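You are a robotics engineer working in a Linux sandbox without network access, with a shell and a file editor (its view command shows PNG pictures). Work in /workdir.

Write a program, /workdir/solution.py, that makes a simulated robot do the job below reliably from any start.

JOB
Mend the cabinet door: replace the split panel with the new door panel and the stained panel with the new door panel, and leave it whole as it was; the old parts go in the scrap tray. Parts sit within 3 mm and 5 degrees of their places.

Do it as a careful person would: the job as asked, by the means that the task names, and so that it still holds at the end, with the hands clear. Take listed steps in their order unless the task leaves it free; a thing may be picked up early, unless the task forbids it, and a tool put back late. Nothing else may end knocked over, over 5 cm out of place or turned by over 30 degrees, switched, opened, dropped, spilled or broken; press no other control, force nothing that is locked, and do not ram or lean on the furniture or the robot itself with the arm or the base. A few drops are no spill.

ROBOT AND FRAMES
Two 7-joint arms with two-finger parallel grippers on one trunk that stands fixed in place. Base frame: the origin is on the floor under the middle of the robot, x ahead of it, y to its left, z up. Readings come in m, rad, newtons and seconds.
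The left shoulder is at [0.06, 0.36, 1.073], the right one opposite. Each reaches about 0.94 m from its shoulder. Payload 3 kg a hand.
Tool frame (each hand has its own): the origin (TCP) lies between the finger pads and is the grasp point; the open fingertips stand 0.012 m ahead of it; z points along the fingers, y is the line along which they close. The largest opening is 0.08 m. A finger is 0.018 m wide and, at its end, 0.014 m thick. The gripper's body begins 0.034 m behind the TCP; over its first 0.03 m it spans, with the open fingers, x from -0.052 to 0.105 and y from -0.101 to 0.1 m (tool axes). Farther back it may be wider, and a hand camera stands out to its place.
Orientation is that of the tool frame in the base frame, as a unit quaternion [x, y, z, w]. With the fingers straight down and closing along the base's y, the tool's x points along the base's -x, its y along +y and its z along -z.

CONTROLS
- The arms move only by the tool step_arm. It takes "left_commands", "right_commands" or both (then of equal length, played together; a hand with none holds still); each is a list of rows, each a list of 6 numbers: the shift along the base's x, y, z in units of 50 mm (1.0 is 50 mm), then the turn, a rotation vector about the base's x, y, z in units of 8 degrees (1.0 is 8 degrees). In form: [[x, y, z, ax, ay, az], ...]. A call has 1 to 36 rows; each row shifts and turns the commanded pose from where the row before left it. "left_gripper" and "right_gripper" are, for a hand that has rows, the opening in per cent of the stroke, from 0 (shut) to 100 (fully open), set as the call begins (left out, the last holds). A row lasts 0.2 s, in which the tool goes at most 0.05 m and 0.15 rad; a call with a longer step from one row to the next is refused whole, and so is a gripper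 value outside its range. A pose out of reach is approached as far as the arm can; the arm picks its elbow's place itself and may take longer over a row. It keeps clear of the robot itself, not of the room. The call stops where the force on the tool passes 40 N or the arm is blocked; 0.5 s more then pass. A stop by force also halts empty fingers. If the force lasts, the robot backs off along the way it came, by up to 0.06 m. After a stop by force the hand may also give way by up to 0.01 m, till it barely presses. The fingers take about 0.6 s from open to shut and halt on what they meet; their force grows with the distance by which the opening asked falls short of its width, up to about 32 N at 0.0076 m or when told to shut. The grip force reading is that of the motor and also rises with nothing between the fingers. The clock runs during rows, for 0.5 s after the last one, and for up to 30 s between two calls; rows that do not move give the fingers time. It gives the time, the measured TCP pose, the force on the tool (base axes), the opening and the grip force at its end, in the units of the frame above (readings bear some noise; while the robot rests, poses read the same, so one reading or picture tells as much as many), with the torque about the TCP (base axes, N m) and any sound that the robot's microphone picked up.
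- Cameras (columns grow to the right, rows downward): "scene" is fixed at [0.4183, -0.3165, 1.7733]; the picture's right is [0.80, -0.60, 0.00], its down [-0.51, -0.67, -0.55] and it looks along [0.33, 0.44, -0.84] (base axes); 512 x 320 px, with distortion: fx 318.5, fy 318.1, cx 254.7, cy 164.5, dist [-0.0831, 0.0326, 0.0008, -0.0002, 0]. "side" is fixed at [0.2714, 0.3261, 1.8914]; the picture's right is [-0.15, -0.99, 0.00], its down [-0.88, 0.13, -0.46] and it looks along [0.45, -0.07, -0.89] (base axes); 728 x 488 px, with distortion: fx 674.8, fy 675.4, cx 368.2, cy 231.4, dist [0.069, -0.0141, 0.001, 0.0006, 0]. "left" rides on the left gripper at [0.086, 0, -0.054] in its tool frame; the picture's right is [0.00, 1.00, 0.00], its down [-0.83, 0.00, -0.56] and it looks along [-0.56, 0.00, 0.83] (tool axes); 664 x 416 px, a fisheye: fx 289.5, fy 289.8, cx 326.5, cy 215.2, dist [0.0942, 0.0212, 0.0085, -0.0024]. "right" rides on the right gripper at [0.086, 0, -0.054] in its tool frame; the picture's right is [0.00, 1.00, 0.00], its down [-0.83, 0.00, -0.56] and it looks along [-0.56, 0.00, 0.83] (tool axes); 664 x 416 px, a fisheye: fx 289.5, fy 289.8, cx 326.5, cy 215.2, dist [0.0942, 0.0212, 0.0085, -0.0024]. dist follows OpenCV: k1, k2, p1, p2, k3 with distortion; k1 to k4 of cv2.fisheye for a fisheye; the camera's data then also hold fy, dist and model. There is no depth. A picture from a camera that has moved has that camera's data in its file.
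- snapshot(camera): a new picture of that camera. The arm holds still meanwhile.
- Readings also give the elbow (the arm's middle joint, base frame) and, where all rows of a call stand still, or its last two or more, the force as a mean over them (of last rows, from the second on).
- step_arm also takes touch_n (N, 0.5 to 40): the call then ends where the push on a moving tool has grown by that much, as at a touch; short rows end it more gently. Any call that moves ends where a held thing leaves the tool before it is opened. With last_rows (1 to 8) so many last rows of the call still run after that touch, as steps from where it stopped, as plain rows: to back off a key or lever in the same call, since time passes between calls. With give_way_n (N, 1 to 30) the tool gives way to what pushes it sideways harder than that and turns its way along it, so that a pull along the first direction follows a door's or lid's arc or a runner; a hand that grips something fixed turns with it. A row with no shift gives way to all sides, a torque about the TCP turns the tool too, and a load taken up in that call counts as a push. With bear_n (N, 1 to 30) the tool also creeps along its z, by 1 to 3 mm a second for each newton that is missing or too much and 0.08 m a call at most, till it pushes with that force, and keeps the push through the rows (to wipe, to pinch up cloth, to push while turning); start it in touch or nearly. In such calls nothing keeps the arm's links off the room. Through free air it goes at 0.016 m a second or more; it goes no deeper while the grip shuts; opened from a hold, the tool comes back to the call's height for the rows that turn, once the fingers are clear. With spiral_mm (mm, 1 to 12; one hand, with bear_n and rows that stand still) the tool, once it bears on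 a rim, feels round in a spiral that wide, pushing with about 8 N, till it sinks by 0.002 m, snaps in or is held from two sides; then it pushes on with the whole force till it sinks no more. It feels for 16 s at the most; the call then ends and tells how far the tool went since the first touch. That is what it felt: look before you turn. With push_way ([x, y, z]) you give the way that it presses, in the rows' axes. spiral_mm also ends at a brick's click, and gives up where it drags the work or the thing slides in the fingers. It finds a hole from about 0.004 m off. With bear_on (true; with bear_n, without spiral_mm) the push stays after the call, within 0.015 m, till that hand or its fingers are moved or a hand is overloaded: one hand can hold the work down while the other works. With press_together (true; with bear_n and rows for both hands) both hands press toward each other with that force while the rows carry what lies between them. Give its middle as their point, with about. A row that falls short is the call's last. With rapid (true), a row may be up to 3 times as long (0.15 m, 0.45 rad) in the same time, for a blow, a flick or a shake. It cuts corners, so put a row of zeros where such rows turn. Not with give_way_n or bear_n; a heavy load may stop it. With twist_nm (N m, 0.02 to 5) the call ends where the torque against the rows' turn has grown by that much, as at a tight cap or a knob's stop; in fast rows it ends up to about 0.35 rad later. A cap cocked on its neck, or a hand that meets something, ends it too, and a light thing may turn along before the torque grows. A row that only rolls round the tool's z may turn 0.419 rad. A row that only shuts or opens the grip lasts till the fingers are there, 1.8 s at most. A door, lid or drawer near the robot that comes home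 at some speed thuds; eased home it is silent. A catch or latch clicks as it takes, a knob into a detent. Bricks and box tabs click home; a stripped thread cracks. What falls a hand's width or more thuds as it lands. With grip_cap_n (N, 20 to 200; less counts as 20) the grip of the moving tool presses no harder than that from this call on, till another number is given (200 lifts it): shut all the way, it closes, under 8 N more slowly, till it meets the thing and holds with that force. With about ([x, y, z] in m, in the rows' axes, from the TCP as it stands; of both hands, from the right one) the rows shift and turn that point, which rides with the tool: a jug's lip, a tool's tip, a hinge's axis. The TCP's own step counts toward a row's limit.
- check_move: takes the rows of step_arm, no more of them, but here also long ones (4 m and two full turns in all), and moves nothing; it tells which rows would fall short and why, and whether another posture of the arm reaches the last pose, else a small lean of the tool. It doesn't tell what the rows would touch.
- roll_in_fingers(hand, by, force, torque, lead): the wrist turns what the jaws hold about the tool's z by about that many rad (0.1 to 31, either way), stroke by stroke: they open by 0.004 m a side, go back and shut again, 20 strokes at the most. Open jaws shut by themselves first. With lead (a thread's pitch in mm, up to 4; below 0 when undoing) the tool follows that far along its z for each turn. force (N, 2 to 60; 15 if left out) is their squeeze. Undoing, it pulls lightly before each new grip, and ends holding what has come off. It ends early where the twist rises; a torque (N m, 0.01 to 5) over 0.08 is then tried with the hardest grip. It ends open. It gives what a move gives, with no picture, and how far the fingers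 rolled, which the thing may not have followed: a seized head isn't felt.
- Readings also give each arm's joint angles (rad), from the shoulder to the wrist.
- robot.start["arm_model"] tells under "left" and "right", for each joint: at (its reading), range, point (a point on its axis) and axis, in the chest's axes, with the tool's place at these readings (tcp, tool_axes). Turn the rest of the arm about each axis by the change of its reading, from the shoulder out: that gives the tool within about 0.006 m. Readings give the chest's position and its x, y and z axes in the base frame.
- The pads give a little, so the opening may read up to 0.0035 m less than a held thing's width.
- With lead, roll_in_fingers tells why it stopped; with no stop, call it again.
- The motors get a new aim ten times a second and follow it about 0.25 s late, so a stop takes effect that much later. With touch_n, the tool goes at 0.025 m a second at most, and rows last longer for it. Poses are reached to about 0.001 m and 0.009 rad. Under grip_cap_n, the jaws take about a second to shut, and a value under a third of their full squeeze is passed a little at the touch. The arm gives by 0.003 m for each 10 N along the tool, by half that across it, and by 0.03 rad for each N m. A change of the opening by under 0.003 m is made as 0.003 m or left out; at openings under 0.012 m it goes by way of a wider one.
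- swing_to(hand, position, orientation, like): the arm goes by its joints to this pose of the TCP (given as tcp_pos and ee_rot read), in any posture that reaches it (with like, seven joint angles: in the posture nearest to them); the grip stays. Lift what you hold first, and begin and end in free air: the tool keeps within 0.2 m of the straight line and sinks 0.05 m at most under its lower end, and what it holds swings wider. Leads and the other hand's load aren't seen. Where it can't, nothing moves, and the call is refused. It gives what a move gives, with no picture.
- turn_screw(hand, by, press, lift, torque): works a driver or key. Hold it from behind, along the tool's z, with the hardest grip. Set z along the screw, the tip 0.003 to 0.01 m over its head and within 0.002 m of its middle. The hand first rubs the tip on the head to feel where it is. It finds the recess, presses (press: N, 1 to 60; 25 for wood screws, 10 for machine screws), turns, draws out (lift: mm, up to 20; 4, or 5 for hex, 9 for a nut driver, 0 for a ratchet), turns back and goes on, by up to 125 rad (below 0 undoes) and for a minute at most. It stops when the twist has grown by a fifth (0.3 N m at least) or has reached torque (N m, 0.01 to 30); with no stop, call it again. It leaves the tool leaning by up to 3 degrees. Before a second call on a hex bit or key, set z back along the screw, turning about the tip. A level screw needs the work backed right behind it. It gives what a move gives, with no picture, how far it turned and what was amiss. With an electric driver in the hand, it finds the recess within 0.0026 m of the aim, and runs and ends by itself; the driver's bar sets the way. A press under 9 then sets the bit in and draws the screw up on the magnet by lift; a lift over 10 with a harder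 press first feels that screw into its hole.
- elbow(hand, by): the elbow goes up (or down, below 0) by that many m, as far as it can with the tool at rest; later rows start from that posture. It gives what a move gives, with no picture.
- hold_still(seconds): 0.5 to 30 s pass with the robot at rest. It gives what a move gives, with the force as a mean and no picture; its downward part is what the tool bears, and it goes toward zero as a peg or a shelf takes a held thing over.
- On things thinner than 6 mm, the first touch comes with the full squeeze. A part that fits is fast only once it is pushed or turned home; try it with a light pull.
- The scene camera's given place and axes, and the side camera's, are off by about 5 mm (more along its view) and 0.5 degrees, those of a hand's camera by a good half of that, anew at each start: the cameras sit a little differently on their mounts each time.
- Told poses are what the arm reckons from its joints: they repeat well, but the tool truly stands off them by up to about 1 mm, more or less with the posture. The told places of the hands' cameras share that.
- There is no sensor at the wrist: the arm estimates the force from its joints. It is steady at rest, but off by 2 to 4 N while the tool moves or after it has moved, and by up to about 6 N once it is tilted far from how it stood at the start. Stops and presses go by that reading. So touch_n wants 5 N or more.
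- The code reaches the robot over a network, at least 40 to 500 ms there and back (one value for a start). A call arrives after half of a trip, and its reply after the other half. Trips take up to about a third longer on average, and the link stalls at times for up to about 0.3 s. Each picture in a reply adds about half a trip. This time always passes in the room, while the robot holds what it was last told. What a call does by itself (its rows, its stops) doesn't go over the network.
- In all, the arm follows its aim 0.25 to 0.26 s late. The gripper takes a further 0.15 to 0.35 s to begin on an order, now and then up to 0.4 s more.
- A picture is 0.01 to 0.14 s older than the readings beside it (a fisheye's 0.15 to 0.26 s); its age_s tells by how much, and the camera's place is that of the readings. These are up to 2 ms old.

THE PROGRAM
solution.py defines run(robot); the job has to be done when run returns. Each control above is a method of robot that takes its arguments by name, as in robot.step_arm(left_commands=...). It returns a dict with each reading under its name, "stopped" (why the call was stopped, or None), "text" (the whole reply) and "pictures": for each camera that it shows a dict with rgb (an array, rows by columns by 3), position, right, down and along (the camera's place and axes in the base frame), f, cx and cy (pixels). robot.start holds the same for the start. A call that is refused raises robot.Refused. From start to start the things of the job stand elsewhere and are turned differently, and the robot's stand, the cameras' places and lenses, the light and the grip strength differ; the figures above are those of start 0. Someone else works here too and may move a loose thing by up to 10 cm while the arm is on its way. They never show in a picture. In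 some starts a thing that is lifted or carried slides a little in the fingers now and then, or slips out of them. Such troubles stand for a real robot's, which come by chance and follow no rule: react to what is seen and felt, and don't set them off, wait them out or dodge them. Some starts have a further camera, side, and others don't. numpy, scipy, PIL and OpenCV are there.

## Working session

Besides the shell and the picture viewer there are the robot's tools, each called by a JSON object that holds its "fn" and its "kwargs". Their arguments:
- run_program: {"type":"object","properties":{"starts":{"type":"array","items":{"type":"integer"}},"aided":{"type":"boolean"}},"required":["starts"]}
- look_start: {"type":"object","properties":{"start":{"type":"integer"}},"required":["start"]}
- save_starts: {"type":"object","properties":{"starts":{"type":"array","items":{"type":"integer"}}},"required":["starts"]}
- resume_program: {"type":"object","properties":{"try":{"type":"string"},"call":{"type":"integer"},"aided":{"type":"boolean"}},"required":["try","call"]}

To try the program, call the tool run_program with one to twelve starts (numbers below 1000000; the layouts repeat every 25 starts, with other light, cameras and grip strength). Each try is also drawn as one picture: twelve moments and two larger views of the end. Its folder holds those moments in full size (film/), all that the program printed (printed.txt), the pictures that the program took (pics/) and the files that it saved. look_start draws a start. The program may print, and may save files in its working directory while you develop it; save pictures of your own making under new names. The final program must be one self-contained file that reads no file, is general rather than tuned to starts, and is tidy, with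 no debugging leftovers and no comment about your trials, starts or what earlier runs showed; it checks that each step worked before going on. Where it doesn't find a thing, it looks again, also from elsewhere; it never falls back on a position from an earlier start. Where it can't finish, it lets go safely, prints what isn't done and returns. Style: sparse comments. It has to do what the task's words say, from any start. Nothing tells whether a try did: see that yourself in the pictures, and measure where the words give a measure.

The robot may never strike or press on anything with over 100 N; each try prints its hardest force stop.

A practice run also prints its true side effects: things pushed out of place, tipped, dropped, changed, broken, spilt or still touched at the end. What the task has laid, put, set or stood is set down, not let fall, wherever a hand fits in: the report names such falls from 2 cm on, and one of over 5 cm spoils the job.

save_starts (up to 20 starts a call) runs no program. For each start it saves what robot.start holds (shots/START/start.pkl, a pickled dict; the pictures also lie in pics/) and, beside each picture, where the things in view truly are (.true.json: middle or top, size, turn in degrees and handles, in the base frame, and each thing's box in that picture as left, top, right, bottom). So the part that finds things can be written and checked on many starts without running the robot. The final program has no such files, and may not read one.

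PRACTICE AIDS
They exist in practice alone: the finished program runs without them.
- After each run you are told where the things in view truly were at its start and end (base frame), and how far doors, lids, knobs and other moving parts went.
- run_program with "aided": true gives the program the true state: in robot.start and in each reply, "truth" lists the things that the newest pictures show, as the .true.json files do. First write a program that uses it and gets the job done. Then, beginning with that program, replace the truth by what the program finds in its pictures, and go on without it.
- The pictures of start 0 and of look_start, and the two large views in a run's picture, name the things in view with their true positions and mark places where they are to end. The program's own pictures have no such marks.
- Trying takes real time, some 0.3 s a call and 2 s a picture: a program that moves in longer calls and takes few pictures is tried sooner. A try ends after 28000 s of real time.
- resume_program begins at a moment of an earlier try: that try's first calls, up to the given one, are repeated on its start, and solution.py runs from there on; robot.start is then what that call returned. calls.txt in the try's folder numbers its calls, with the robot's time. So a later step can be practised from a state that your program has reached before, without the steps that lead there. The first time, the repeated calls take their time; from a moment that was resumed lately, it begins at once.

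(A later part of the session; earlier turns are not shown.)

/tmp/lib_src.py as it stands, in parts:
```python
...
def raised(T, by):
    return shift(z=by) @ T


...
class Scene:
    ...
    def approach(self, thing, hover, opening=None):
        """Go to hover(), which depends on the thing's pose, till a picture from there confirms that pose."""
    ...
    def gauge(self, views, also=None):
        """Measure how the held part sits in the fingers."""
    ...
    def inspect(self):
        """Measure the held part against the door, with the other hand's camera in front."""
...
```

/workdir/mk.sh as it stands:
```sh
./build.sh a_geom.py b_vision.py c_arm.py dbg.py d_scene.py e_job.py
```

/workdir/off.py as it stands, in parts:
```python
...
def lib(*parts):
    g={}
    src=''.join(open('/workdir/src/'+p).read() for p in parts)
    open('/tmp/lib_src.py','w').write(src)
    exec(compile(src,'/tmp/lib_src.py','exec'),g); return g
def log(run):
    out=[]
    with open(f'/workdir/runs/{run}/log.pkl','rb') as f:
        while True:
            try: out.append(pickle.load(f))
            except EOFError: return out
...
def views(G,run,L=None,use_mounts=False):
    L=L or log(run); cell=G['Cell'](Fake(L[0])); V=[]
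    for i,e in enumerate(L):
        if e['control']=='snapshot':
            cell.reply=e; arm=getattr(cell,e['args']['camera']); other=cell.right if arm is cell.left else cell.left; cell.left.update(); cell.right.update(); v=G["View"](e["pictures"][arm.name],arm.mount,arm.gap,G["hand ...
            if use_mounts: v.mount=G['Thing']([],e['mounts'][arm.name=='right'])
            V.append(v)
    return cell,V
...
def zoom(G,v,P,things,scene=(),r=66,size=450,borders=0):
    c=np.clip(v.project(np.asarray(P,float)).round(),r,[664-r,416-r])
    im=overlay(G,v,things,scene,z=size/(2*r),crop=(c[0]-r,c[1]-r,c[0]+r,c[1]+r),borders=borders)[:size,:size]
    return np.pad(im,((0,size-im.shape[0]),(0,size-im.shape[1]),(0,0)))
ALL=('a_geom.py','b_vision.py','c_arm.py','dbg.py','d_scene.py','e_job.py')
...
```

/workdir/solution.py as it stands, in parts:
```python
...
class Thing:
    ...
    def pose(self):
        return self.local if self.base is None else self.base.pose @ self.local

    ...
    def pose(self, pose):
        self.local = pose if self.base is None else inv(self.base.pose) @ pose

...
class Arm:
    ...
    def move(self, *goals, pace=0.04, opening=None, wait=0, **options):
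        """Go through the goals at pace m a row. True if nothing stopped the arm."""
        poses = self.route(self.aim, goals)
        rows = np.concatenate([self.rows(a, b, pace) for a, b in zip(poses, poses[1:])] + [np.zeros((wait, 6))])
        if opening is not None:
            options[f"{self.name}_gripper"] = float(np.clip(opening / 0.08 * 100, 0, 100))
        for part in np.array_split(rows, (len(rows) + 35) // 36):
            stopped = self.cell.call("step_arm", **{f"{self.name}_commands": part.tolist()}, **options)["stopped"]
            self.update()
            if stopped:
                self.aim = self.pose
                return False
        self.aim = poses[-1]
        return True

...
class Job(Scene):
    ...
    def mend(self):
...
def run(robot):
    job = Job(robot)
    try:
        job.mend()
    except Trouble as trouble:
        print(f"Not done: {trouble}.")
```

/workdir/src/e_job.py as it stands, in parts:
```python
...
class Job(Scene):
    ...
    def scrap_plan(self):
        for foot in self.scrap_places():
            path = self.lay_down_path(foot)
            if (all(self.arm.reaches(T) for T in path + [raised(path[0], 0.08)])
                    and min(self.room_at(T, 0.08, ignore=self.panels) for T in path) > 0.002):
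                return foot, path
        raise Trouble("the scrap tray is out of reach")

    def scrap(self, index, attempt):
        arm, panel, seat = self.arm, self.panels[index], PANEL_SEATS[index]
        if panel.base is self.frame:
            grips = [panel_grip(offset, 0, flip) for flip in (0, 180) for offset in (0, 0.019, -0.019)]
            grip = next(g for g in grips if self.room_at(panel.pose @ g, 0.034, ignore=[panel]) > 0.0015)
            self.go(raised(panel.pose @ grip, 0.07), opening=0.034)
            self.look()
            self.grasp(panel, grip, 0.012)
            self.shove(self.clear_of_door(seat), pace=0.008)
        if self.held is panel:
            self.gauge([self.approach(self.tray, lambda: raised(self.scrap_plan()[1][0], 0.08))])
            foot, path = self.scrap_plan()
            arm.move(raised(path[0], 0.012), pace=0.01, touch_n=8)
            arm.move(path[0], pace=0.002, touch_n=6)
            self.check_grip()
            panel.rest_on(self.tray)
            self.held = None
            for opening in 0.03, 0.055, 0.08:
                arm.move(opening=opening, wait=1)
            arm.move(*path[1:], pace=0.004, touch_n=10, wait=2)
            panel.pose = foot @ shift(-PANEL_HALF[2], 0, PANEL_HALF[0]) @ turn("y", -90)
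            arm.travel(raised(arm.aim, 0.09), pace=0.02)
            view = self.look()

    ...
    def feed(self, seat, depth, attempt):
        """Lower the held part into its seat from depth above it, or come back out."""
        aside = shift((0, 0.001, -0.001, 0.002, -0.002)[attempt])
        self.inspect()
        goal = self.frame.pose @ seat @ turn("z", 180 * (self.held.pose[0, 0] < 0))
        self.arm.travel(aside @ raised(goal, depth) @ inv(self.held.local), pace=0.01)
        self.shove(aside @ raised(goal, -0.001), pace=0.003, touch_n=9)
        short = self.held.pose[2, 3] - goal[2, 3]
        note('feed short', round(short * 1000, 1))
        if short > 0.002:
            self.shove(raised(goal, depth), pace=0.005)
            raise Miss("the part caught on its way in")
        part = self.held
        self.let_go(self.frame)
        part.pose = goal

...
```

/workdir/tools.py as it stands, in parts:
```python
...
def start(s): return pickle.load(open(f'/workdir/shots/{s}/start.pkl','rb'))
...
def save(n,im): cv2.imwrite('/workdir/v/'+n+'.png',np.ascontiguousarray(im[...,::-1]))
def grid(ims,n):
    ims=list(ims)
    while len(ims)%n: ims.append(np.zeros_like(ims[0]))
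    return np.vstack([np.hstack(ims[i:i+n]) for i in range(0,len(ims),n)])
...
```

{"fn": "run_program", "kwargs": {"starts": [0]}}

```text
start 0: the program ran to its end; ended at 424 s after 197 calls; force stops 0; side effects: none; picture: runs/012_start0/film.png
truly, at the start (base frame, m): door rail middle [0.71, 0.29, 0.911], turned -90.0 degrees; door panel middle [0.708, 0.621, 0.802], turned -108.0 degrees; door panel middle [0.765, 0.603, 0.802], turned -108.0 degrees; door panel middle [0.71, 0.189, 0.841], turned -90.0 degrees; walnut peg middle [0.7, 0.449, 0.911], turned -90.0 degrees; walnut peg middle [0.7, 0.131, 0.911], turned -90.0 degrees; split panel middle [0.71, 0.391, 0.841], turned -90.0 degrees; stained panel middle [0.71, 0.29, 0.841], turned -90.0 degrees; scrap tray inside top [0.727, -0.075, 0.746], turned -102.0 degrees; panelled door frame middle [0.71, 0.29, 0.842], turned -90.0 degrees; panel stand middle [0.737, 0.612, 0.764], turned -108.0 degrees
truly, at the end (base frame, m): door rail middle [0.71, 0.289, 0.911], turned -90.0 degrees; door panel middle [0.709, 0.391, 0.841], turned -90.0 degrees; door panel middle [0.709, 0.29, 0.841], turned -90.0 degrees; door panel middle [0.71, 0.189, 0.841], turned -90.0 degrees; walnut peg middle [0.7, 0.449, 0.911], turned -90.0 degrees; walnut peg middle [0.699, 0.131, 0.911], turned -89.0 degrees; split panel middle [0.753, -0.074, 0.752], turned 74.0 degrees; stained panel middle [0.764, -0.022, 0.759], turned -101.0 degrees; scrap tray inside top [0.727, -0.075, 0.746], turned -102.0 degrees; panelled door frame middle [0.71, 0.29, 0.842], turned -90.0 degrees; panel stand middle [0.737, 0.612, 0.764], turned -108.0 degrees
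```

View /workdir/runs/012_start0/film.png

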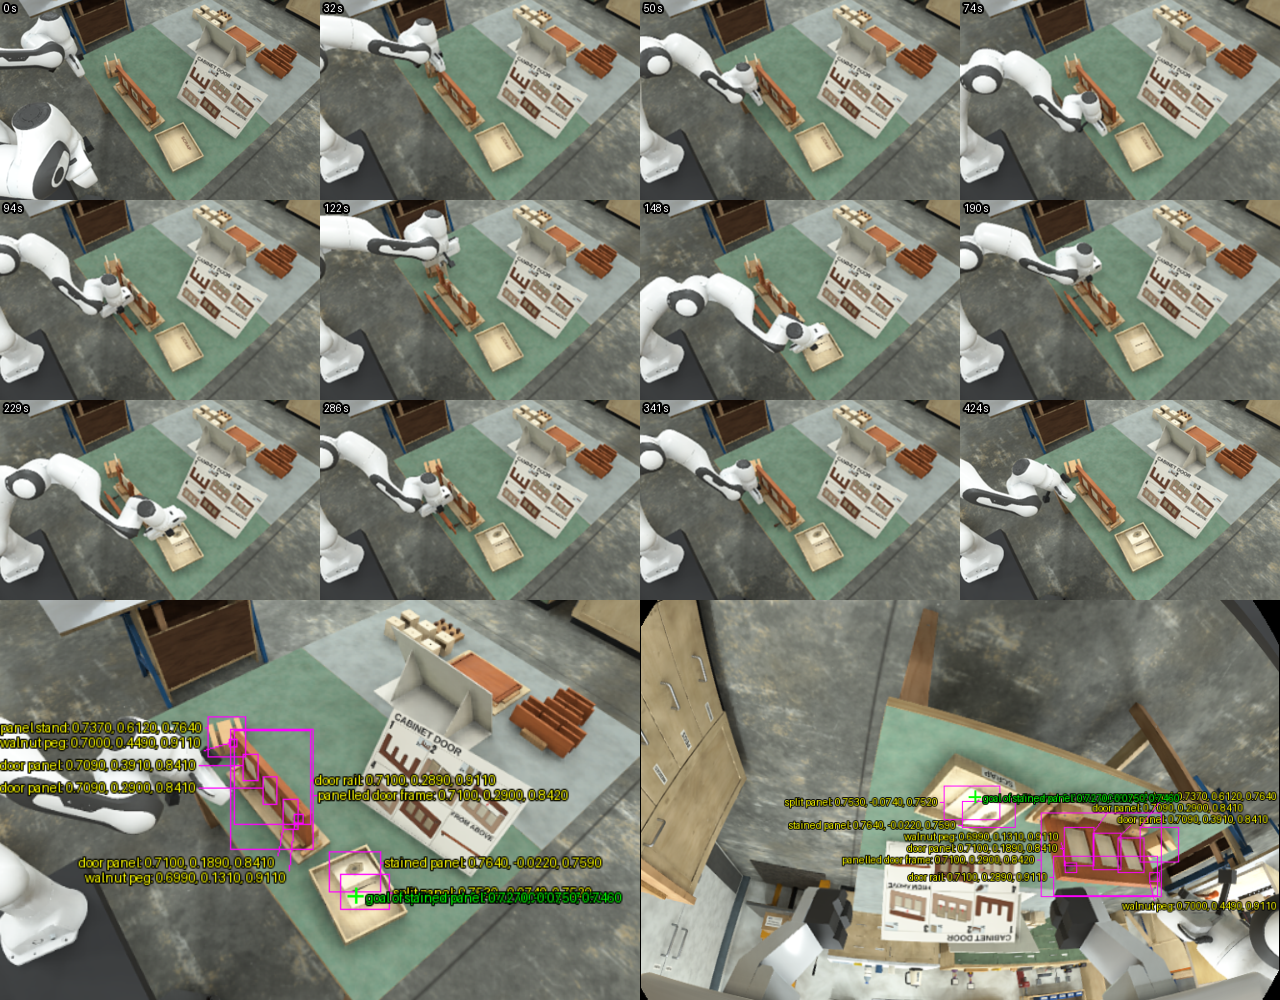

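```bash
cd /workdir; mkdir -p bak/v1 && cp src/*.py bak/v1/; cut -c1-200 runs/012_start0/log.txt | sed -n '25,400p'; ls runs/012_start0
```

```text
#29 58s travel:546<grasp:827<draw_peg:876 l [0.6895, 0.1321, 0.9443] F [1.3, 0.7, -0.3] g 0.037
#30 61s grasp:828<draw_peg:876<persist:816 l [0.69, 0.1321, 0.914] F [-0.7, 1.2, 1.3] g 0.037
#31 63s grip:555<grasp:828<draw_peg:876 l [0.69, 0.132, 0.9141] F [-1.1, 1.0, 1.3] g 0.014
#32 66s shove:837<draw_peg:877<persist:816 l [0.6575, 0.1309, 0.9141] F [-0.3, 0.4, -0.3] g 0.014 heard: pop
#33 68s travel:546<go:659<bring:842 l [0.6197, 0.1696, 0.7751] F [0.0, 1.2, 0.4] g 0.0137
gauge 0.4 9 [ 1.4  0.  -1.3  0.   0.4  0. ]
#35 72s set_down:861<draw_peg:879<persist:816 l [0.6185, 0.1697, 0.7529] F [-1.3, 1.2, 0.9] g 0.0137
#36 74s grip:555<let_go:848<set_down:863 l [0.6185, 0.1696, 0.7529] F [-1.3, 1.1, 0.8] g 0.0336
#37 76s travel:546<let_go:849<set_down:863 l [0.6177, 0.1702, 0.7982] F [-0.2, 0.3, -1.1] g 0.0336
#38 81s travel:546<go:659<lift_rail:884 l [0.71, 0.2901, 0.9628] F [-1.7, -0.3, -0.6] g 0.0437
#40 83s travel:546<grasp:827<lift_rail:886 l [0.7099, 0.2901, 0.9427] F [-1.7, -0.8, 0.4] g 0.0437
#41 85s grasp:828<lift_rail:886<persist:816 l [0.7102, 0.2906, 0.9134] F [-2.3, 0.9, 0.6] g 0.0437
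#42 87s grip:555<grasp:828<lift_rail:886 l [0.7102, 0.2906, 0.9135] F [-2.0, 0.9, 1.0] g 0.021
#43 90s shove:837<lift_rail:887<persist:816 l [0.7096, 0.2901, 0.9678] F [0.7, -1.6, -3.7] g 0.021
#44 94s travel:546<go:659<bring:842 l [0.5871, 0.2901, 0.7874] F [-0.2, 1.7, -1.4] g 0.021
gauge 0.81 1 [ 0.1 -0.  -0.8  0.4  0.1 -0. ]
#46 98s set_down:861<lift_rail:889<persist:816 l [0.5871, 0.2905, 0.7636] F [-1.9, 2.5, -1.4] g 0.021
#47 100s grip:555<let_go:848<set_down:863 l [0.5871, 0.2904, 0.7633] F [-0.9, 1.6, -0.1] g 0.0409
#48 102s travel:546<let_go:849<set_down:863 l [0.5868, 0.2904, 0.8089] F [-0.6, 0.1, -2.2] g 0.0409
#49 110s travel:546<go:659<scrap:928 l [0.7122, 0.3725, 0.9491] F [-0.2, 0.0, -1.6] g 0.0339
#50 111s travel:546<go:659<scrap:928 l [0.7115, 0.3719, 0.9467] F [0.1, 0.8, -1.2] g 0.0339
#52 113s travel:546<grasp:827<scrap:930 l [0.71, 0.3735, 0.9066] F [0.1, 1.2, 0.9] g 0.0339
#53 115s grasp:828<scrap:930<persist:816 l [0.7097, 0.3731, 0.8769] F [-0.3, 0.3, 2.1] g 0.0339
#54 118s grip:555<grasp:828<scrap:930 l [0.7097, 0.3732, 0.8771] F [0.0, 0.3, 2.3] g 0.0115
#55 122s shove:837<scrap:931<persist:816 l [0.7094, 0.3732, 1.0289] F [-0.4, -0.3, -2.0] g 0.0115
#56 127s travel:546<go:659<approach:753 l [0.7362, 0.147, 1.0289] F [-3.0, 0.5, 0.6] g 0.0115
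#57 132s travel:546<go:659<approach:753 l [0.755, -0.0127, 0.9043] F [-1.8, -0.4, -0.8] g 0.0115
#58 133s travel:546<go:659<approach:753 l [0.7544, -0.0141, 0.9069] F [-2.3, 0.3, -1.7] g 0.0115
gauge 0.47 9 [ 0.   5.   2.5  0.9 -0.1  0. ]
#60 137s scrap:935<persist:816<mend:1039 l [0.7457, -0.0558, 0.8368] F [-1.6, 1.0, -0.1] g 0.0115
#61 139s scrap:936<persist:816<mend:1039 l [0.7461, -0.0558, 0.8261] F [-1.5, 0.3, 2.4] g 0.0115
#62 141s scrap:941<persist:816<mend:1039 l [0.7459, -0.0557, 0.8249] F [-1.5, 0.4, -0.6] g 0.0297
#63 142s scrap:941<persist:816<mend:1039 l [0.746, -0.0557, 0.825] F [-1.5, 0.6, -0.5] g 0.0546
#64 143s scrap:941<persist:816<mend:1039 l [0.746, -0.0557, 0.8249] F [-1.5, 0.5, -0.6] g 0.0798
#65 148s scrap:942<persist:816<mend:1039 l [0.7134, -0.0495, 0.7885] F [-1.2, 0.2, -0.2] g 0.0798
#66 150s travel:546<scrap:944<persist:816 l [0.7135, -0.0485, 0.8785] F [-2.8, -0.3, -1.3] g 0.0798
#68 156s travel:546<go:659<approach:753 l [0.7034, 0.6114, 0.8874] F [-0.8, 0.4, -1.5] g 0.0342
spare [[109, 148]] [-29.9  -0.6  62.4   0.   -0.1  -0. ] [   0.     0.    36.5 -121.  -121.   -12.7]
#70 158s travel:546<grasp:827<fit_panel:987 l [0.7049, 0.6147, 0.8675] F [0.0, -1.1, -0.4] g 0.0342
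#71 160s grasp:828<fit_panel:987<persist:816 l [0.7073, 0.6202, 0.838] F [-0.6, -0.4, 1.0] g 0.0342
#72 162s grip:555<grasp:828<fit_panel:987 l [0.7073, 0.6205, 0.8382] F [-0.9, 1.2, 1.4] g 0.0115
#73 164s shove:837<fit_panel:988<persist:816 l [0.7063, 0.6203, 0.89] F [-0.7, -0.9, -3.0] g 0.0115
#74 168s travel:546<go:659<bring:842 l [0.7092, 0.3909, 1.0363] F [0.7, 1.0, -2.7] g 0.0115
#75 172s travel:546<inspect:790<feed:963 r [0.5202, 0.1809, 1.0611] F [-0.1, -1.8, 0.5] g 0.0801
#78 177s travel:546<inspect:792<feed:963 r [0.3596, -0.2599, 1.12] F [2.7, 1.7, 1.4] g 0.0801
eye [[294, 332], [34, 44], [16, 44]] [ 1.  -2.4  0.2 -0.1  0.3  0.3]
gauge 0.49 9 [ 0.1 -0.4 -6.7 -1.  -0.1 -0.2]
#79 178s travel:546<feed:965<fit_panel:991 l [0.7099, 0.3917, 1.0372] F [-0.1, 0.8, -2.6] g 0.0115
#80 184s shove:837<feed:966<fit_panel:991 l [0.7097, 0.3912, 0.9591] F [0.6, -0.2, 0.4] g 0.0115
#81 190s shove:837<feed:966<fit_panel:991 l [0.7099, 0.3916, 0.8841] F [-1.0, 1.1, 5.9] g 0.0115
feed short 0.3
#82 193s grip:555<let_go:848<feed:973 l [0.7099, 0.3915, 0.8841] F [-0.2, 0.4, 0.5] g 0.0314
#83 195s travel:546<let_go:849<feed:973 l [0.7094, 0.3807, 0.9249] F [-1.7, 1.2, -2.0] g 0.0314
#84 196s travel:546<let_go:849<feed:973 l [0.71, 0.3816, 0.9269] F [-0.9, 1.3, -2.4] g 0.0314
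#85 198s travel:546<go:659<scrap:928 l [0.7098, 0.2908, 0.9474] F [-1.9, 0.7, -1.6] g 0.0344
#87 200s travel:546<grasp:827<scrap:930 l [0.7106, 0.291, 0.907] F [-1.1, 0.6, 2.0] g 0.0344
#88 202s grasp:828<scrap:930<persist:816 l [0.7105, 0.2911, 0.8775] F [-0.9, -0.7, 1.2] g 0.0344
#89 204s grip:555<grasp:828<scrap:930 l [0.7105, 0.2912, 0.8776] F [-0.6, -0.6, 1.2] g 0.0115
#90 208s shove:837<scrap:931<persist:816 l [0.7107, 0.2913, 0.9945] F [-0.5, 0.1, -2.9] g 0.0115
#91 212s travel:546<go:659<approach:753 l [0.751, -0.0315, 0.9193] F [-1.7, -0.6, 1.5] g 0.0115
gauge 0.55 9 [ 0.1 -4.7 -5.8  2.2  0.1 -0.1]
#93 216s scrap:935<persist:816<mend:1039 l [0.7481, -0.0244, 0.8561] F [-1.8, -0.5, -0.8] g 0.0115
#94 218s scrap:936<persist:816<mend:1039 l [0.7488, -0.0245, 0.8441] F [-2.4, 1.1, 0.4] g 0.0115
#95 220s scrap:941<persist:816<mend:1039 l [0.7489, -0.0244, 0.8443] F [-2.5, 1.2, 0.9] g 0.0305
#96 221s scrap:941<persist:816<mend:1039 l [0.7488, -0.0243, 0.8442] F [-2.5, 1.1, 0.8] g 0.0557
#97 222s scrap:941<persist:816<mend:1039 l [0.7488, -0.0244, 0.8441] F [-2.5, 1.0, 0.8] g 0.0795
#98 227s scrap:942<persist:816<mend:1039 l [0.7121, -0.0165, 0.8011] F [-0.9, -0.8, -0.2] g 0.0795
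#99 229s travel:546<scrap:944<persist:816 l [0.7125, -0.0161, 0.8912] F [-2.3, -1.8, 0.2] g 0.0795
#100 230s travel:546<scrap:944<persist:816 l [0.7127, -0.0189, 0.89] F [-0.7, -1.3, 0.6] g 0.0795
#102 237s travel:546<go:659<approach:753 l [0.7615, 0.5909, 0.8862] F [0.5, -0.8, -0.1] g 0.0339
#103 238s travel:546<go:659<approach:753 l [0.7617, 0.5933, 0.887] F [-0.3, -1.5, -0.5] g 0.0339
spare [[102, 135]] [30.  -0.5 62.4  0.  -0.1  0. ] [   0.     0.    36.5 -121.  -121.   -12.7]
#105 240s travel:546<grasp:827<fit_panel:987 l [0.7635, 0.5964, 0.8676] F [-1.7, -0.7, -0.6] g 0.0339
#106 242s grasp:828<fit_panel:987<persist:816 l [0.7646, 0.602, 0.8382] F [-0.3, -0.1, 0.1] g 0.0339
#107 244s grip:555<grasp:828<fit_panel:987 l [0.7645, 0.6022, 0.8382] F [-0.5, 0.2, -0.2] g 0.0115
#108 246s shove:837<fit_panel:988<persist:816 l [0.7639, 0.6026, 0.8895] F [-1.5, 0.0, -1.8] g 0.0115
#109 251s travel:546<go:659<bring:842 l [0.7091, 0.2898, 0.999] F [-0.6, 0.5, -1.4] g 0.0115
#110 255s travel:546<inspect:790<feed:963 r [0.5196, 0.1808, 1.0609] F [1.3, -0.8, 0.2] g 0.0801
#113 259s travel:546<inspect:792<feed:963 r [0.3601, -0.2597, 1.1202] F [1.2, 0.1, 1.2] g 0.0801
eye [[299, 337], [26, 44], [28, 44]] [ 1.4 -1.2  0.8  0.1  0.3  0.3]
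gauge 0.61 9 [-0.  -0.1  1.5  0.7 -0.8 -0.3]
#114 261s travel:546<feed:965<fit_panel:991 l [0.7098, 0.2909, 0.9919] F [-0.5, -1.1, -0.2] g 0.0115
#115 266s shove:837<feed:966<fit_panel:991 l [0.7101, 0.2911, 0.9322] F [0.0, 1.1, -1.2] g 0.0115
#116 271s shove:837<feed:966<fit_panel:991 l [0.7104, 0.2902, 0.8775] F [2.0, -0.6, -0.2] g 0.0115 stopped in row 20 (left hand): the force on the tool changed by as much as was asked; the commanded p
feed short 2.0
#117 273s grip:555<let_go:848<feed:973 l [0.7095, 0.2908, 0.8771] F [1.0, 0.4, -0.8] g 0.0316
#118 275s travel:546<let_go:849<feed:973 l [0.7107, 0.2821, 0.9212] F [-1.6, 0.1, -0.7] g 0.0316
#119 278s travel:546<go:659<approach:753 l [0.5866, 0.2913, 0.8614] F [-1.2, 1.0, 0.8] g 0.0437
#121 281s travel:546<grasp:827<fit_rail:1000 l [0.5864, 0.2922, 0.7914] F [-0.5, 0.0, -0.1] g 0.0437
#122 283s grasp:828<fit_rail:1000<persist:816 l [0.5866, 0.2923, 0.7605] F [0.5, -1.6, 1.5] g 0.0437
#123 285s grip:555<grasp:828<fit_rail:1000 l [0.5865, 0.2922, 0.7608] F [-0.3, -1.1, 1.7] g 0.021
#124 286s shove:837<fit_rail:1001<persist:816 l [0.5863, 0.2935, 0.789] F [-1.7, -1.9, -4.1] g 0.021
#125 290s travel:546<go:659<bring:842 l [0.7102, 0.291, 0.9687] F [-1.0, 0.0, -1.6] g 0.021
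#126 291s travel:546<go:659<bring:842 l [0.7095, 0.2906, 0.9703] F [-0.5, -0.2, -2.0] g 0.021
#127 295s travel:546<inspect:790<feed:963 r [0.5198, 0.1811, 1.0616] F [1.8, -3.0, 1.5] g 0.0801
#130 299s travel:546<inspect:792<feed:963 r [0.36, -0.2593, 1.1203] F [1.7, 1.0, 0.5] g 0.0801
eye [[274, 301], [28, 44], [21, 44]] [ 1.3 -0.9  0.6  0.1  0.2  0.1]
gauge 0.85 1 [ 0.1 -1.5  1.9  0.3  0.1 -0. ]
#131 301s travel:546<feed:965<fit_rail:1003 l [0.7094, 0.2914, 0.9581] F [-0.4, 1.4, -1.4] g 0.021
#132 304s shove:837<feed:966<fit_rail:1003 l [0.7096, 0.2925, 0.939] F [0.9, 3.1, 0.1] g 0.021 stopped in row 10 (left hand): the force on the tool changed by as much as was asked; the commanded pose 
feed short 28.8
#133 305s shove:837<feed:970<fit_rail:1003 l [0.7099, 0.2904, 0.9586] F [-0.6, -0.6, -3.4] g 0.021
MISS fit_rail the part caught on its way in
#134 306s travel:546<go:659<bring:842 l [0.7098, 0.2905, 0.9683] F [-1.4, 0.3, -2.8] g 0.021
#135 308s travel:546<go:659<bring:842 l [0.71, 0.2911, 0.9679] F [-0.9, 0.2, -2.8] g 0.021
#136 312s travel:546<inspect:790<feed:963 r [0.5201, 0.1818, 1.0613] F [0.9, -0.5, 0.6] g 0.0801
#137 313s travel:546<inspect:790<feed:963 r [0.5202, 0.1796, 1.0616] F [1.8, -0.8, 1.4] g 0.0801
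#140 317s travel:546<inspect:792<feed:963 r [0.3595, -0.2607, 1.1204] F [0.1, 1.4, -0.9] g 0.0801
eye [[263, 300], [26, 44], [24, 44]] [ 1.3 -1.   0.8  0.1  0.2  0.2]
gauge 0.75 1 [ 0.   0.2  0.1 -4.5  0.  -0. ]
#141 319s travel:546<feed:965<fit_rail:1003 l [0.7113, 0.2909, 0.958] F [-0.6, -1.1, -0.3] g 0.021
#142 323s shove:837<feed:966<fit_rail:1003 l [0.7109, 0.2909, 0.9105] F [-1.2, 1.2, 3.1] g 0.021
feed short 0.3
#143 325s grip:555<let_go:848<feed:973 l [0.7107, 0.2909, 0.9105] F [-0.2, 0.7, 0.5] g 0.0409
#144 327s travel:546<let_go:849<feed:973 l [0.711, 0.2872, 0.954] F [-2.1, 0.3, -1.3] g 0.0409
#145 333s travel:546<go:659<approach:753 l [0.6204, 0.41, 0.8022] F [-0.8, 0.8, -0.8] g 0.0361
#147 335s travel:546<grasp:827<fit_peg:1010 l [0.6177, 0.4071, 0.7822] F [-0.9, 0.7, -0.7] g 0.0361
#148 337s grasp:828<fit_peg:1010<persist:816 l [0.6185, 0.4077, 0.7527] F [-2.4, 1.6, 2.1] g 0.0358
#149 339s grip:555<grasp:828<fit_peg:1010 l [0.6179, 0.4068, 0.7527] F [-2.0, 0.6, 2.5] g 0.0137
#150 341s shove:837<fit_peg:1011<persist:816 l [0.6185, 0.4069, 0.772] F [-1.9, -1.0, -2.3] g 0.0137
#151 343s travel:546<go:659<bring:842 l [0.6536, 0.4495, 0.9157] F [-0.5, 0.7, -1.1] g 0.0137
gauge 0.73 7 [ 1.6  0.1 -0.3 -0.  -1.7  0. ]
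#153 345s travel:546<fit_peg:1017<persist:816 l [0.6634, 0.4487, 0.9168] F [-1.4, 1.6, -2.1] g 0.0137
#154 348s shove:837<fit_peg:1018<persist:816 l [0.6784, 0.4489, 0.9172] F [-6.7, 1.4, 0.2] g 0.0137
#155 351s shove:837<fit_peg:1023<persist:816 l [0.6912, 0.4489, 0.9169] F [-19.6, -0.7, 1.2] g 0.0137 heard: snap
#156 352s shove:837<fit_peg:1024<persist:816 l [0.6898, 0.4489, 0.9168] F [-1.8, 0.1, -1.8] g 0.0137
#157 354s grip:555<let_go:848<fit_peg:1025 l [0.6897, 0.4488, 0.9169] F [-2.4, -0.9, -1.1] g 0.0336
#158 356s travel:546<let_go:849<fit_peg:1025 l [0.6911, 0.4491, 0.9621] F [-1.7, -1.4, -0.5] g 0.0336
#159 358s travel:546<let_go:849<fit_peg:1025 l [0.6892, 0.448, 0.9619] F [-0.2, -0.7, -0.8] g 0.0336
peg home [ 0.8  0.   0.   0.  -0.  -0. ]
#161 362s travel:546<go:659<approach:753 l [0.6188, 0.1695, 0.8027] F [0.0, -0.2, -0.3] g 0.0367
#163 364s travel:546<grasp:827<fit_peg:1010 l [0.618, 0.1682, 0.7824] F [0.2, 0.4, 0.1] g 0.0367
#164 367s grasp:828<fit_peg:1010<persist:816 l [0.6184, 0.1683, 0.7527] F [1.1, 1.7, 1.0] g 0.0364
#165 369s grip:555<grasp:828<fit_peg:1010 l [0.6182, 0.1682, 0.7527] F [0.0, 1.8, 2.2] g 0.0137
#166 370s shove:837<fit_peg:1011<persist:816 l [0.6179, 0.1675, 0.7724] F [-1.0, 0.0, -1.5] g 0.0137
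#167 373s travel:546<go:659<bring:842 l [0.653, 0.1301, 0.9152] F [-0.1, -0.2, -0.6] g 0.0137
gauge 0.7 9 [ 0.1  0.1  0.5  0.   0.1 -0. ]
#169 374s travel:546<fit_peg:1017<persist:816 l [0.6636, 0.1306, 0.9152] F [-1.4, -0.4, -0.3] g 0.0137
#170 377s shove:837<fit_peg:1018<persist:816 l [0.671, 0.1305, 0.9159] F [-1.9, -0.3, -0.2] g 0.0137 stopped in row 8 (left hand): the force on the tool changed by as much as was asked; the commanded 
#171 378s travel:546<fit_peg:1017<persist:816 l [0.6641, 0.1312, 0.9164] F [0.8, -0.6, -0.7] g 0.0137
#172 381s shove:837<fit_peg:1018<persist:816 l [0.6777, 0.1307, 0.9164] F [-1.7, -1.3, -1.7] g 0.0137 stopped in row 11 (left hand): the force on the tool changed by as much as was asked; the commande
#173 383s travel:546<fit_peg:1017<persist:816 l [0.6634, 0.1313, 0.9147] F [1.6, 0.4, 0.4] g 0.0137
#174 385s shove:837<fit_peg:1018<persist:816 l [0.6718, 0.1314, 0.916] F [-0.8, -0.1, 0.7] g 0.0137 stopped in row 8 (left hand): the force on the tool changed by as much as was asked; the commanded p
#175 387s travel:546<fit_peg:1017<persist:816 l [0.6635, 0.1323, 0.9151] F [-0.3, -0.2, -1.9] g 0.0137
#176 388s travel:546<fit_peg:1017<persist:816 l [0.6634, 0.1322, 0.916] F [-0.5, -0.4, -1.7] g 0.0137
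#177 390s shove:837<fit_peg:1018<persist:816 l [0.6724, 0.1312, 0.9161] F [0.9, -0.6, -1.6] g 0.0137 stopped in row 9 (left hand): the force on the tool changed by as much as was asked; the commanded 
#178 392s travel:546<fit_peg:1017<persist:816 l [0.6632, 0.1306, 0.9159] F [1.3, 0.6, -1.5] g 0.0137
#179 395s shove:837<fit_peg:1018<persist:816 l [0.6779, 0.1306, 0.9162] F [-1.2, -0.2, -1.4] g 0.0137 stopped in row 11 (left hand): the force on the tool changed by as much as was asked; the commande
#180 397s travel:546<fit_peg:1017<persist:816 l [0.6638, 0.131, 0.9175] F [0.6, -0.1, -1.2] g 0.0137
#181 399s shove:837<fit_peg:1018<persist:816 l [0.6708, 0.1305, 0.9182] F [-3.0, 0.2, -2.0] g 0.0137 stopped in row 7 (left hand): the force on the tool changed by as much as was asked; the commanded 
#182 400s travel:546<fit_peg:1017<persist:816 l [0.6639, 0.1312, 0.9131] F [0.0, -0.1, -1.2] g 0.0137
#183 402s shove:837<fit_peg:1018<persist:816 l [0.6704, 0.1309, 0.9134] F [-1.3, -0.8, -1.8] g 0.0137 stopped in row 7 (left hand): the force on the tool changed by as much as was asked; the commanded
#184 404s travel:546<fit_peg:1021<persist:816 l [0.6572, 0.1315, 0.9155] F [1.2, -0.6, -1.9] g 0.0137
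#185 405s travel:546<fit_peg:1021<persist:816 l [0.6569, 0.1305, 0.9164] F [0.7, -0.7, -2.2] g 0.0137
MISS fit_peg the peg does not enter its hole
#186 406s travel:546<go:659<bring:842 l [0.6526, 0.1306, 0.9163] F [0.2, 0.1, -1.9] g 0.0137
gauge 0.69 9 [ 1.7  0.  -0.9  0.  -2.3 -0. ]
#188 408s travel:546<fit_peg:1017<persist:816 l [0.6621, 0.1302, 0.9178] F [-0.8, -0.3, -2.5] g 0.0137
#189 411s shove:837<fit_peg:1018<persist:816 l [0.6779, 0.1306, 0.9175] F [-5.3, 1.4, -0.8] g 0.0137
#190 414s shove:837<fit_peg:1023<persist:816 l [0.691, 0.1305, 0.9172] F [-17.5, 1.8, -0.5] g 0.0137 heard: snap
#191 416s shove:837<fit_peg:1024<persist:816 l [0.6886, 0.1305, 0.9169] F [1.3, -1.2, -3.8] g 0.0137
#192 418s grip:555<let_go:848<fit_peg:1025 l [0.6888, 0.1305, 0.9169] F [-0.6, -1.2, -0.5] g 0.0336
#193 420s travel:546<let_go:849<fit_peg:1025 l [0.6902, 0.13, 0.9632] F [-0.6, 0.6, -1.7] g 0.0336
peg home [ 0.2  0.   0.   0.  -0.   0. ]
#195 423s travel:546<go:659<mend:1044 l [0.5713, 0.2901, 1.0123] F [-2.0, -1.0, 0.0] g 0.0801
#196 424s travel:546<go:659<mend:1044 l [0.5701, 0.2897, 1.011] F [-1.9, -0.5, 0.8] g 0.0801
calls.txt
film
film.png
log.pkl
log.txt
pics
printed.txt
solution.py
```

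```bash
cd /workdir && cat >> off.py <<'E'
class Stop(Exception): pass
class Replay:
    "feeds the logged replies back, whatever is asked; stops at call `upto` or when the kind of call differs"
    class Refused(Exception): pass
    def __init__(s,run,upto=10**6):
        s.L=log(run); s.n=0; s.upto=upto; s.start=tools.start(int(run.split('start')[1])%25)
    def _next(s,c):
        if s.n>=min(len(s.L),s.upto) or s.L[s.n]['control']!=c: raise Stop(s.n)
        s.n+=1; return s.L[s.n-1]
    def step_arm(s,**a): return s._next('step_arm')
    def snapshot(s,**a): return s._next('snapshot')
def replay(run,upto=10**6,hooks={},own=True,notes=None):
    "own: use the run's own solution.py. hooks: {method: f(G,J,R,orig,*args)}"
    if own:
        G={}; src=open(f'/workdir/runs/{run}/solution.py').read(); exec(compile(src,f'/workdir/runs/{run}/solution.py','exec'),G)
    else: G=lib(*ALL)
    if '_call' in G: G['Cell'].call=G['_call']
    R=Replay(run,upto); G['note']=(lambda *a: print('#%d'%R.n,*a)) if notes else (lambda *a: None)
    J=G['Job'](R)
    for k,f in hooks.items():
        setattr(J,k,(lambda f,o: lambda *a,**kw: f(G,J,R,o,*a,**kw))(f,getattr(J,k)))
    try: J.mend()
    except (Stop,G['Trouble']) as e: print('replay ended',repr(e))
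    return G,J,R
E
cat > /tmp/t18.py <<'E'
import sys,time; sys.path.insert(0,'/workdir')
from off import *
ims=[]
def g(G,J,R,o,views):
    r=o(views)
    if J.held.solids is G['PANEL']:
        for v in views:
            ims.append(zoom(G,v,J.held.pose[:3,3],[J.held],J.things,r=130,size=520,borders=3)); print(R.n,round(r,2))
    return r
t=time.time()
replay('012_start0',hooks={'gauge':g},upto=115); print(time.time()-t)
save('a',grid(ims,3))
E
python3 /tmp/t18.py
```

```text
59 0.47
78 0.49
78 0.49
92 0.55
113 0.61
113 0.61
replay ended Stop(115)
10.764792919158936
```

View /workdir/v/a.png

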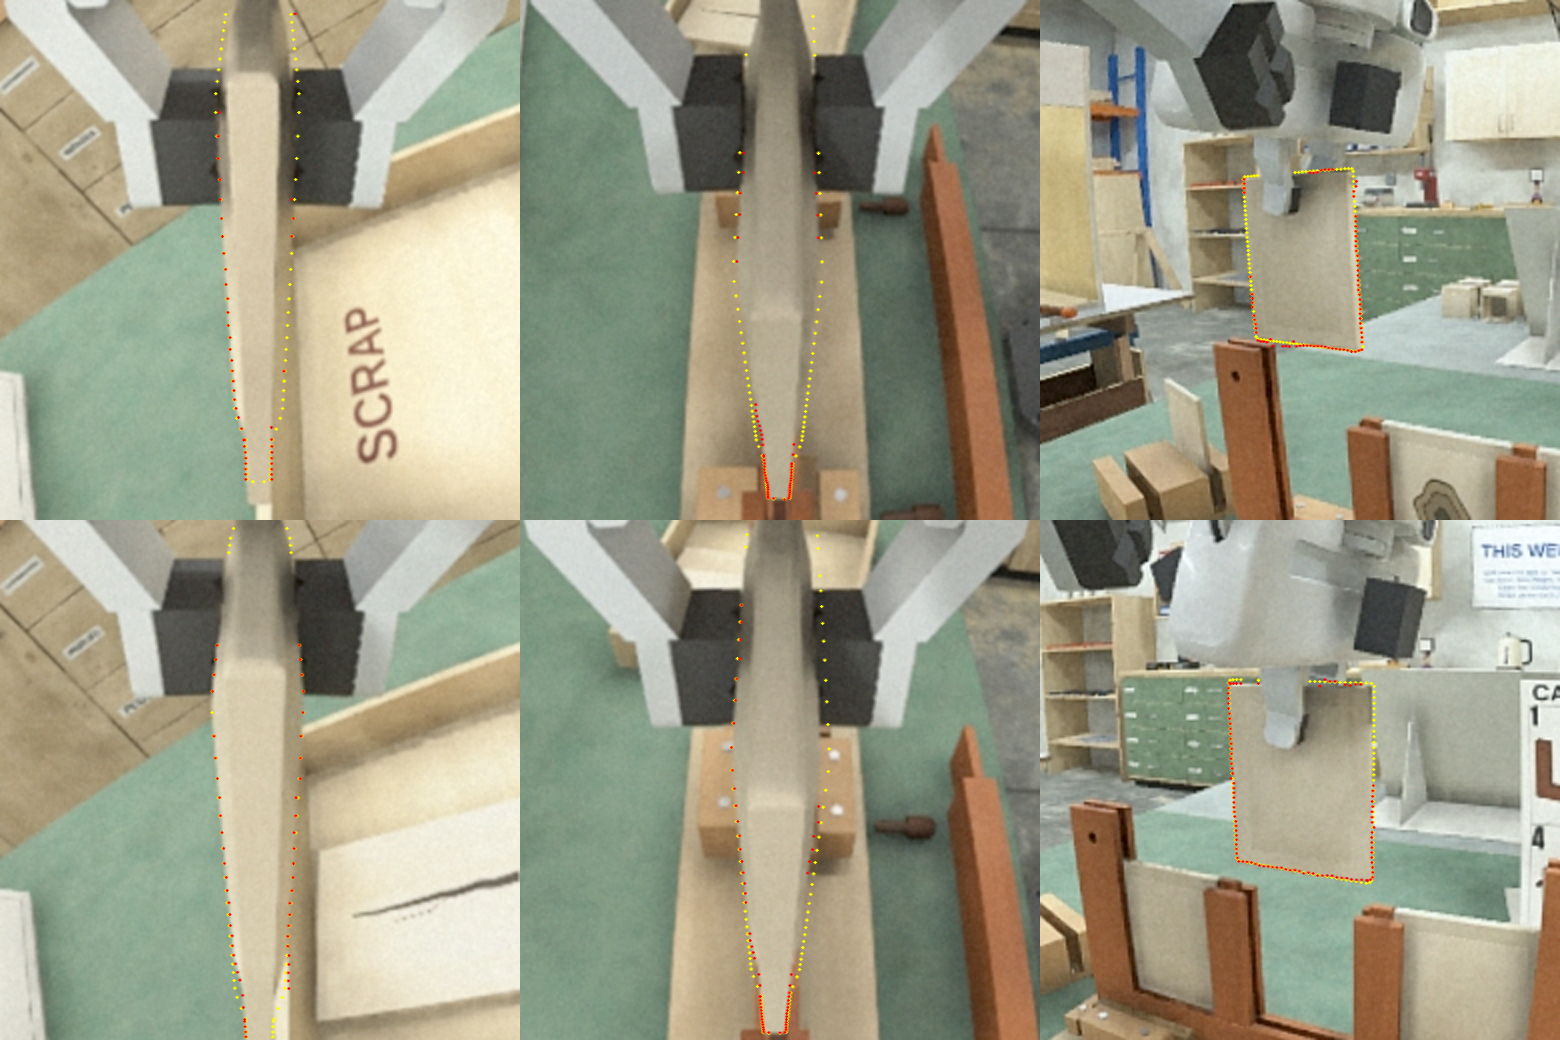

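```bash
cd /workdir && python3 - <<'E'
s=open('src/e_job.py').read()
s=s.replace('''            self.gauge([self.approach(self.tray, lambda: raised(self.scrap_plan()[1][0], 0.08))])
''','''            self.inspect()
            self.approach(self.tray, lambda: raised(self.scrap_plan()[1][0], 0.08))
''')
open('src/e_job.py','w').write(s)
E
./mk.sh
cat > sumlog.sh <<'E'
#!/bin/bash
# compact summary of run logs
for r in "$@"; do echo "== $r"; awk '/^#/{n=$1; if ($0~/stopped|heard|fell|lost|left the/ && $0!~/heard: (pop|snap) *$/) {sub(/stopped in row [0-9]+ \((left|right) hand\): the force on the tool changed.*/,"TOUCH"); sub(/<persist:[0-9]+/,""); print}; next} /^(eye|locate|spare|peg in door)/{next} {print n, $0}' runs/$r/log.txt | cut -c1-170 | sed 's/  */ /g'; cat runs/$r/printed.txt | head -5; done
E
chmod +x sumlog.sh
```

```text
(no output)
```

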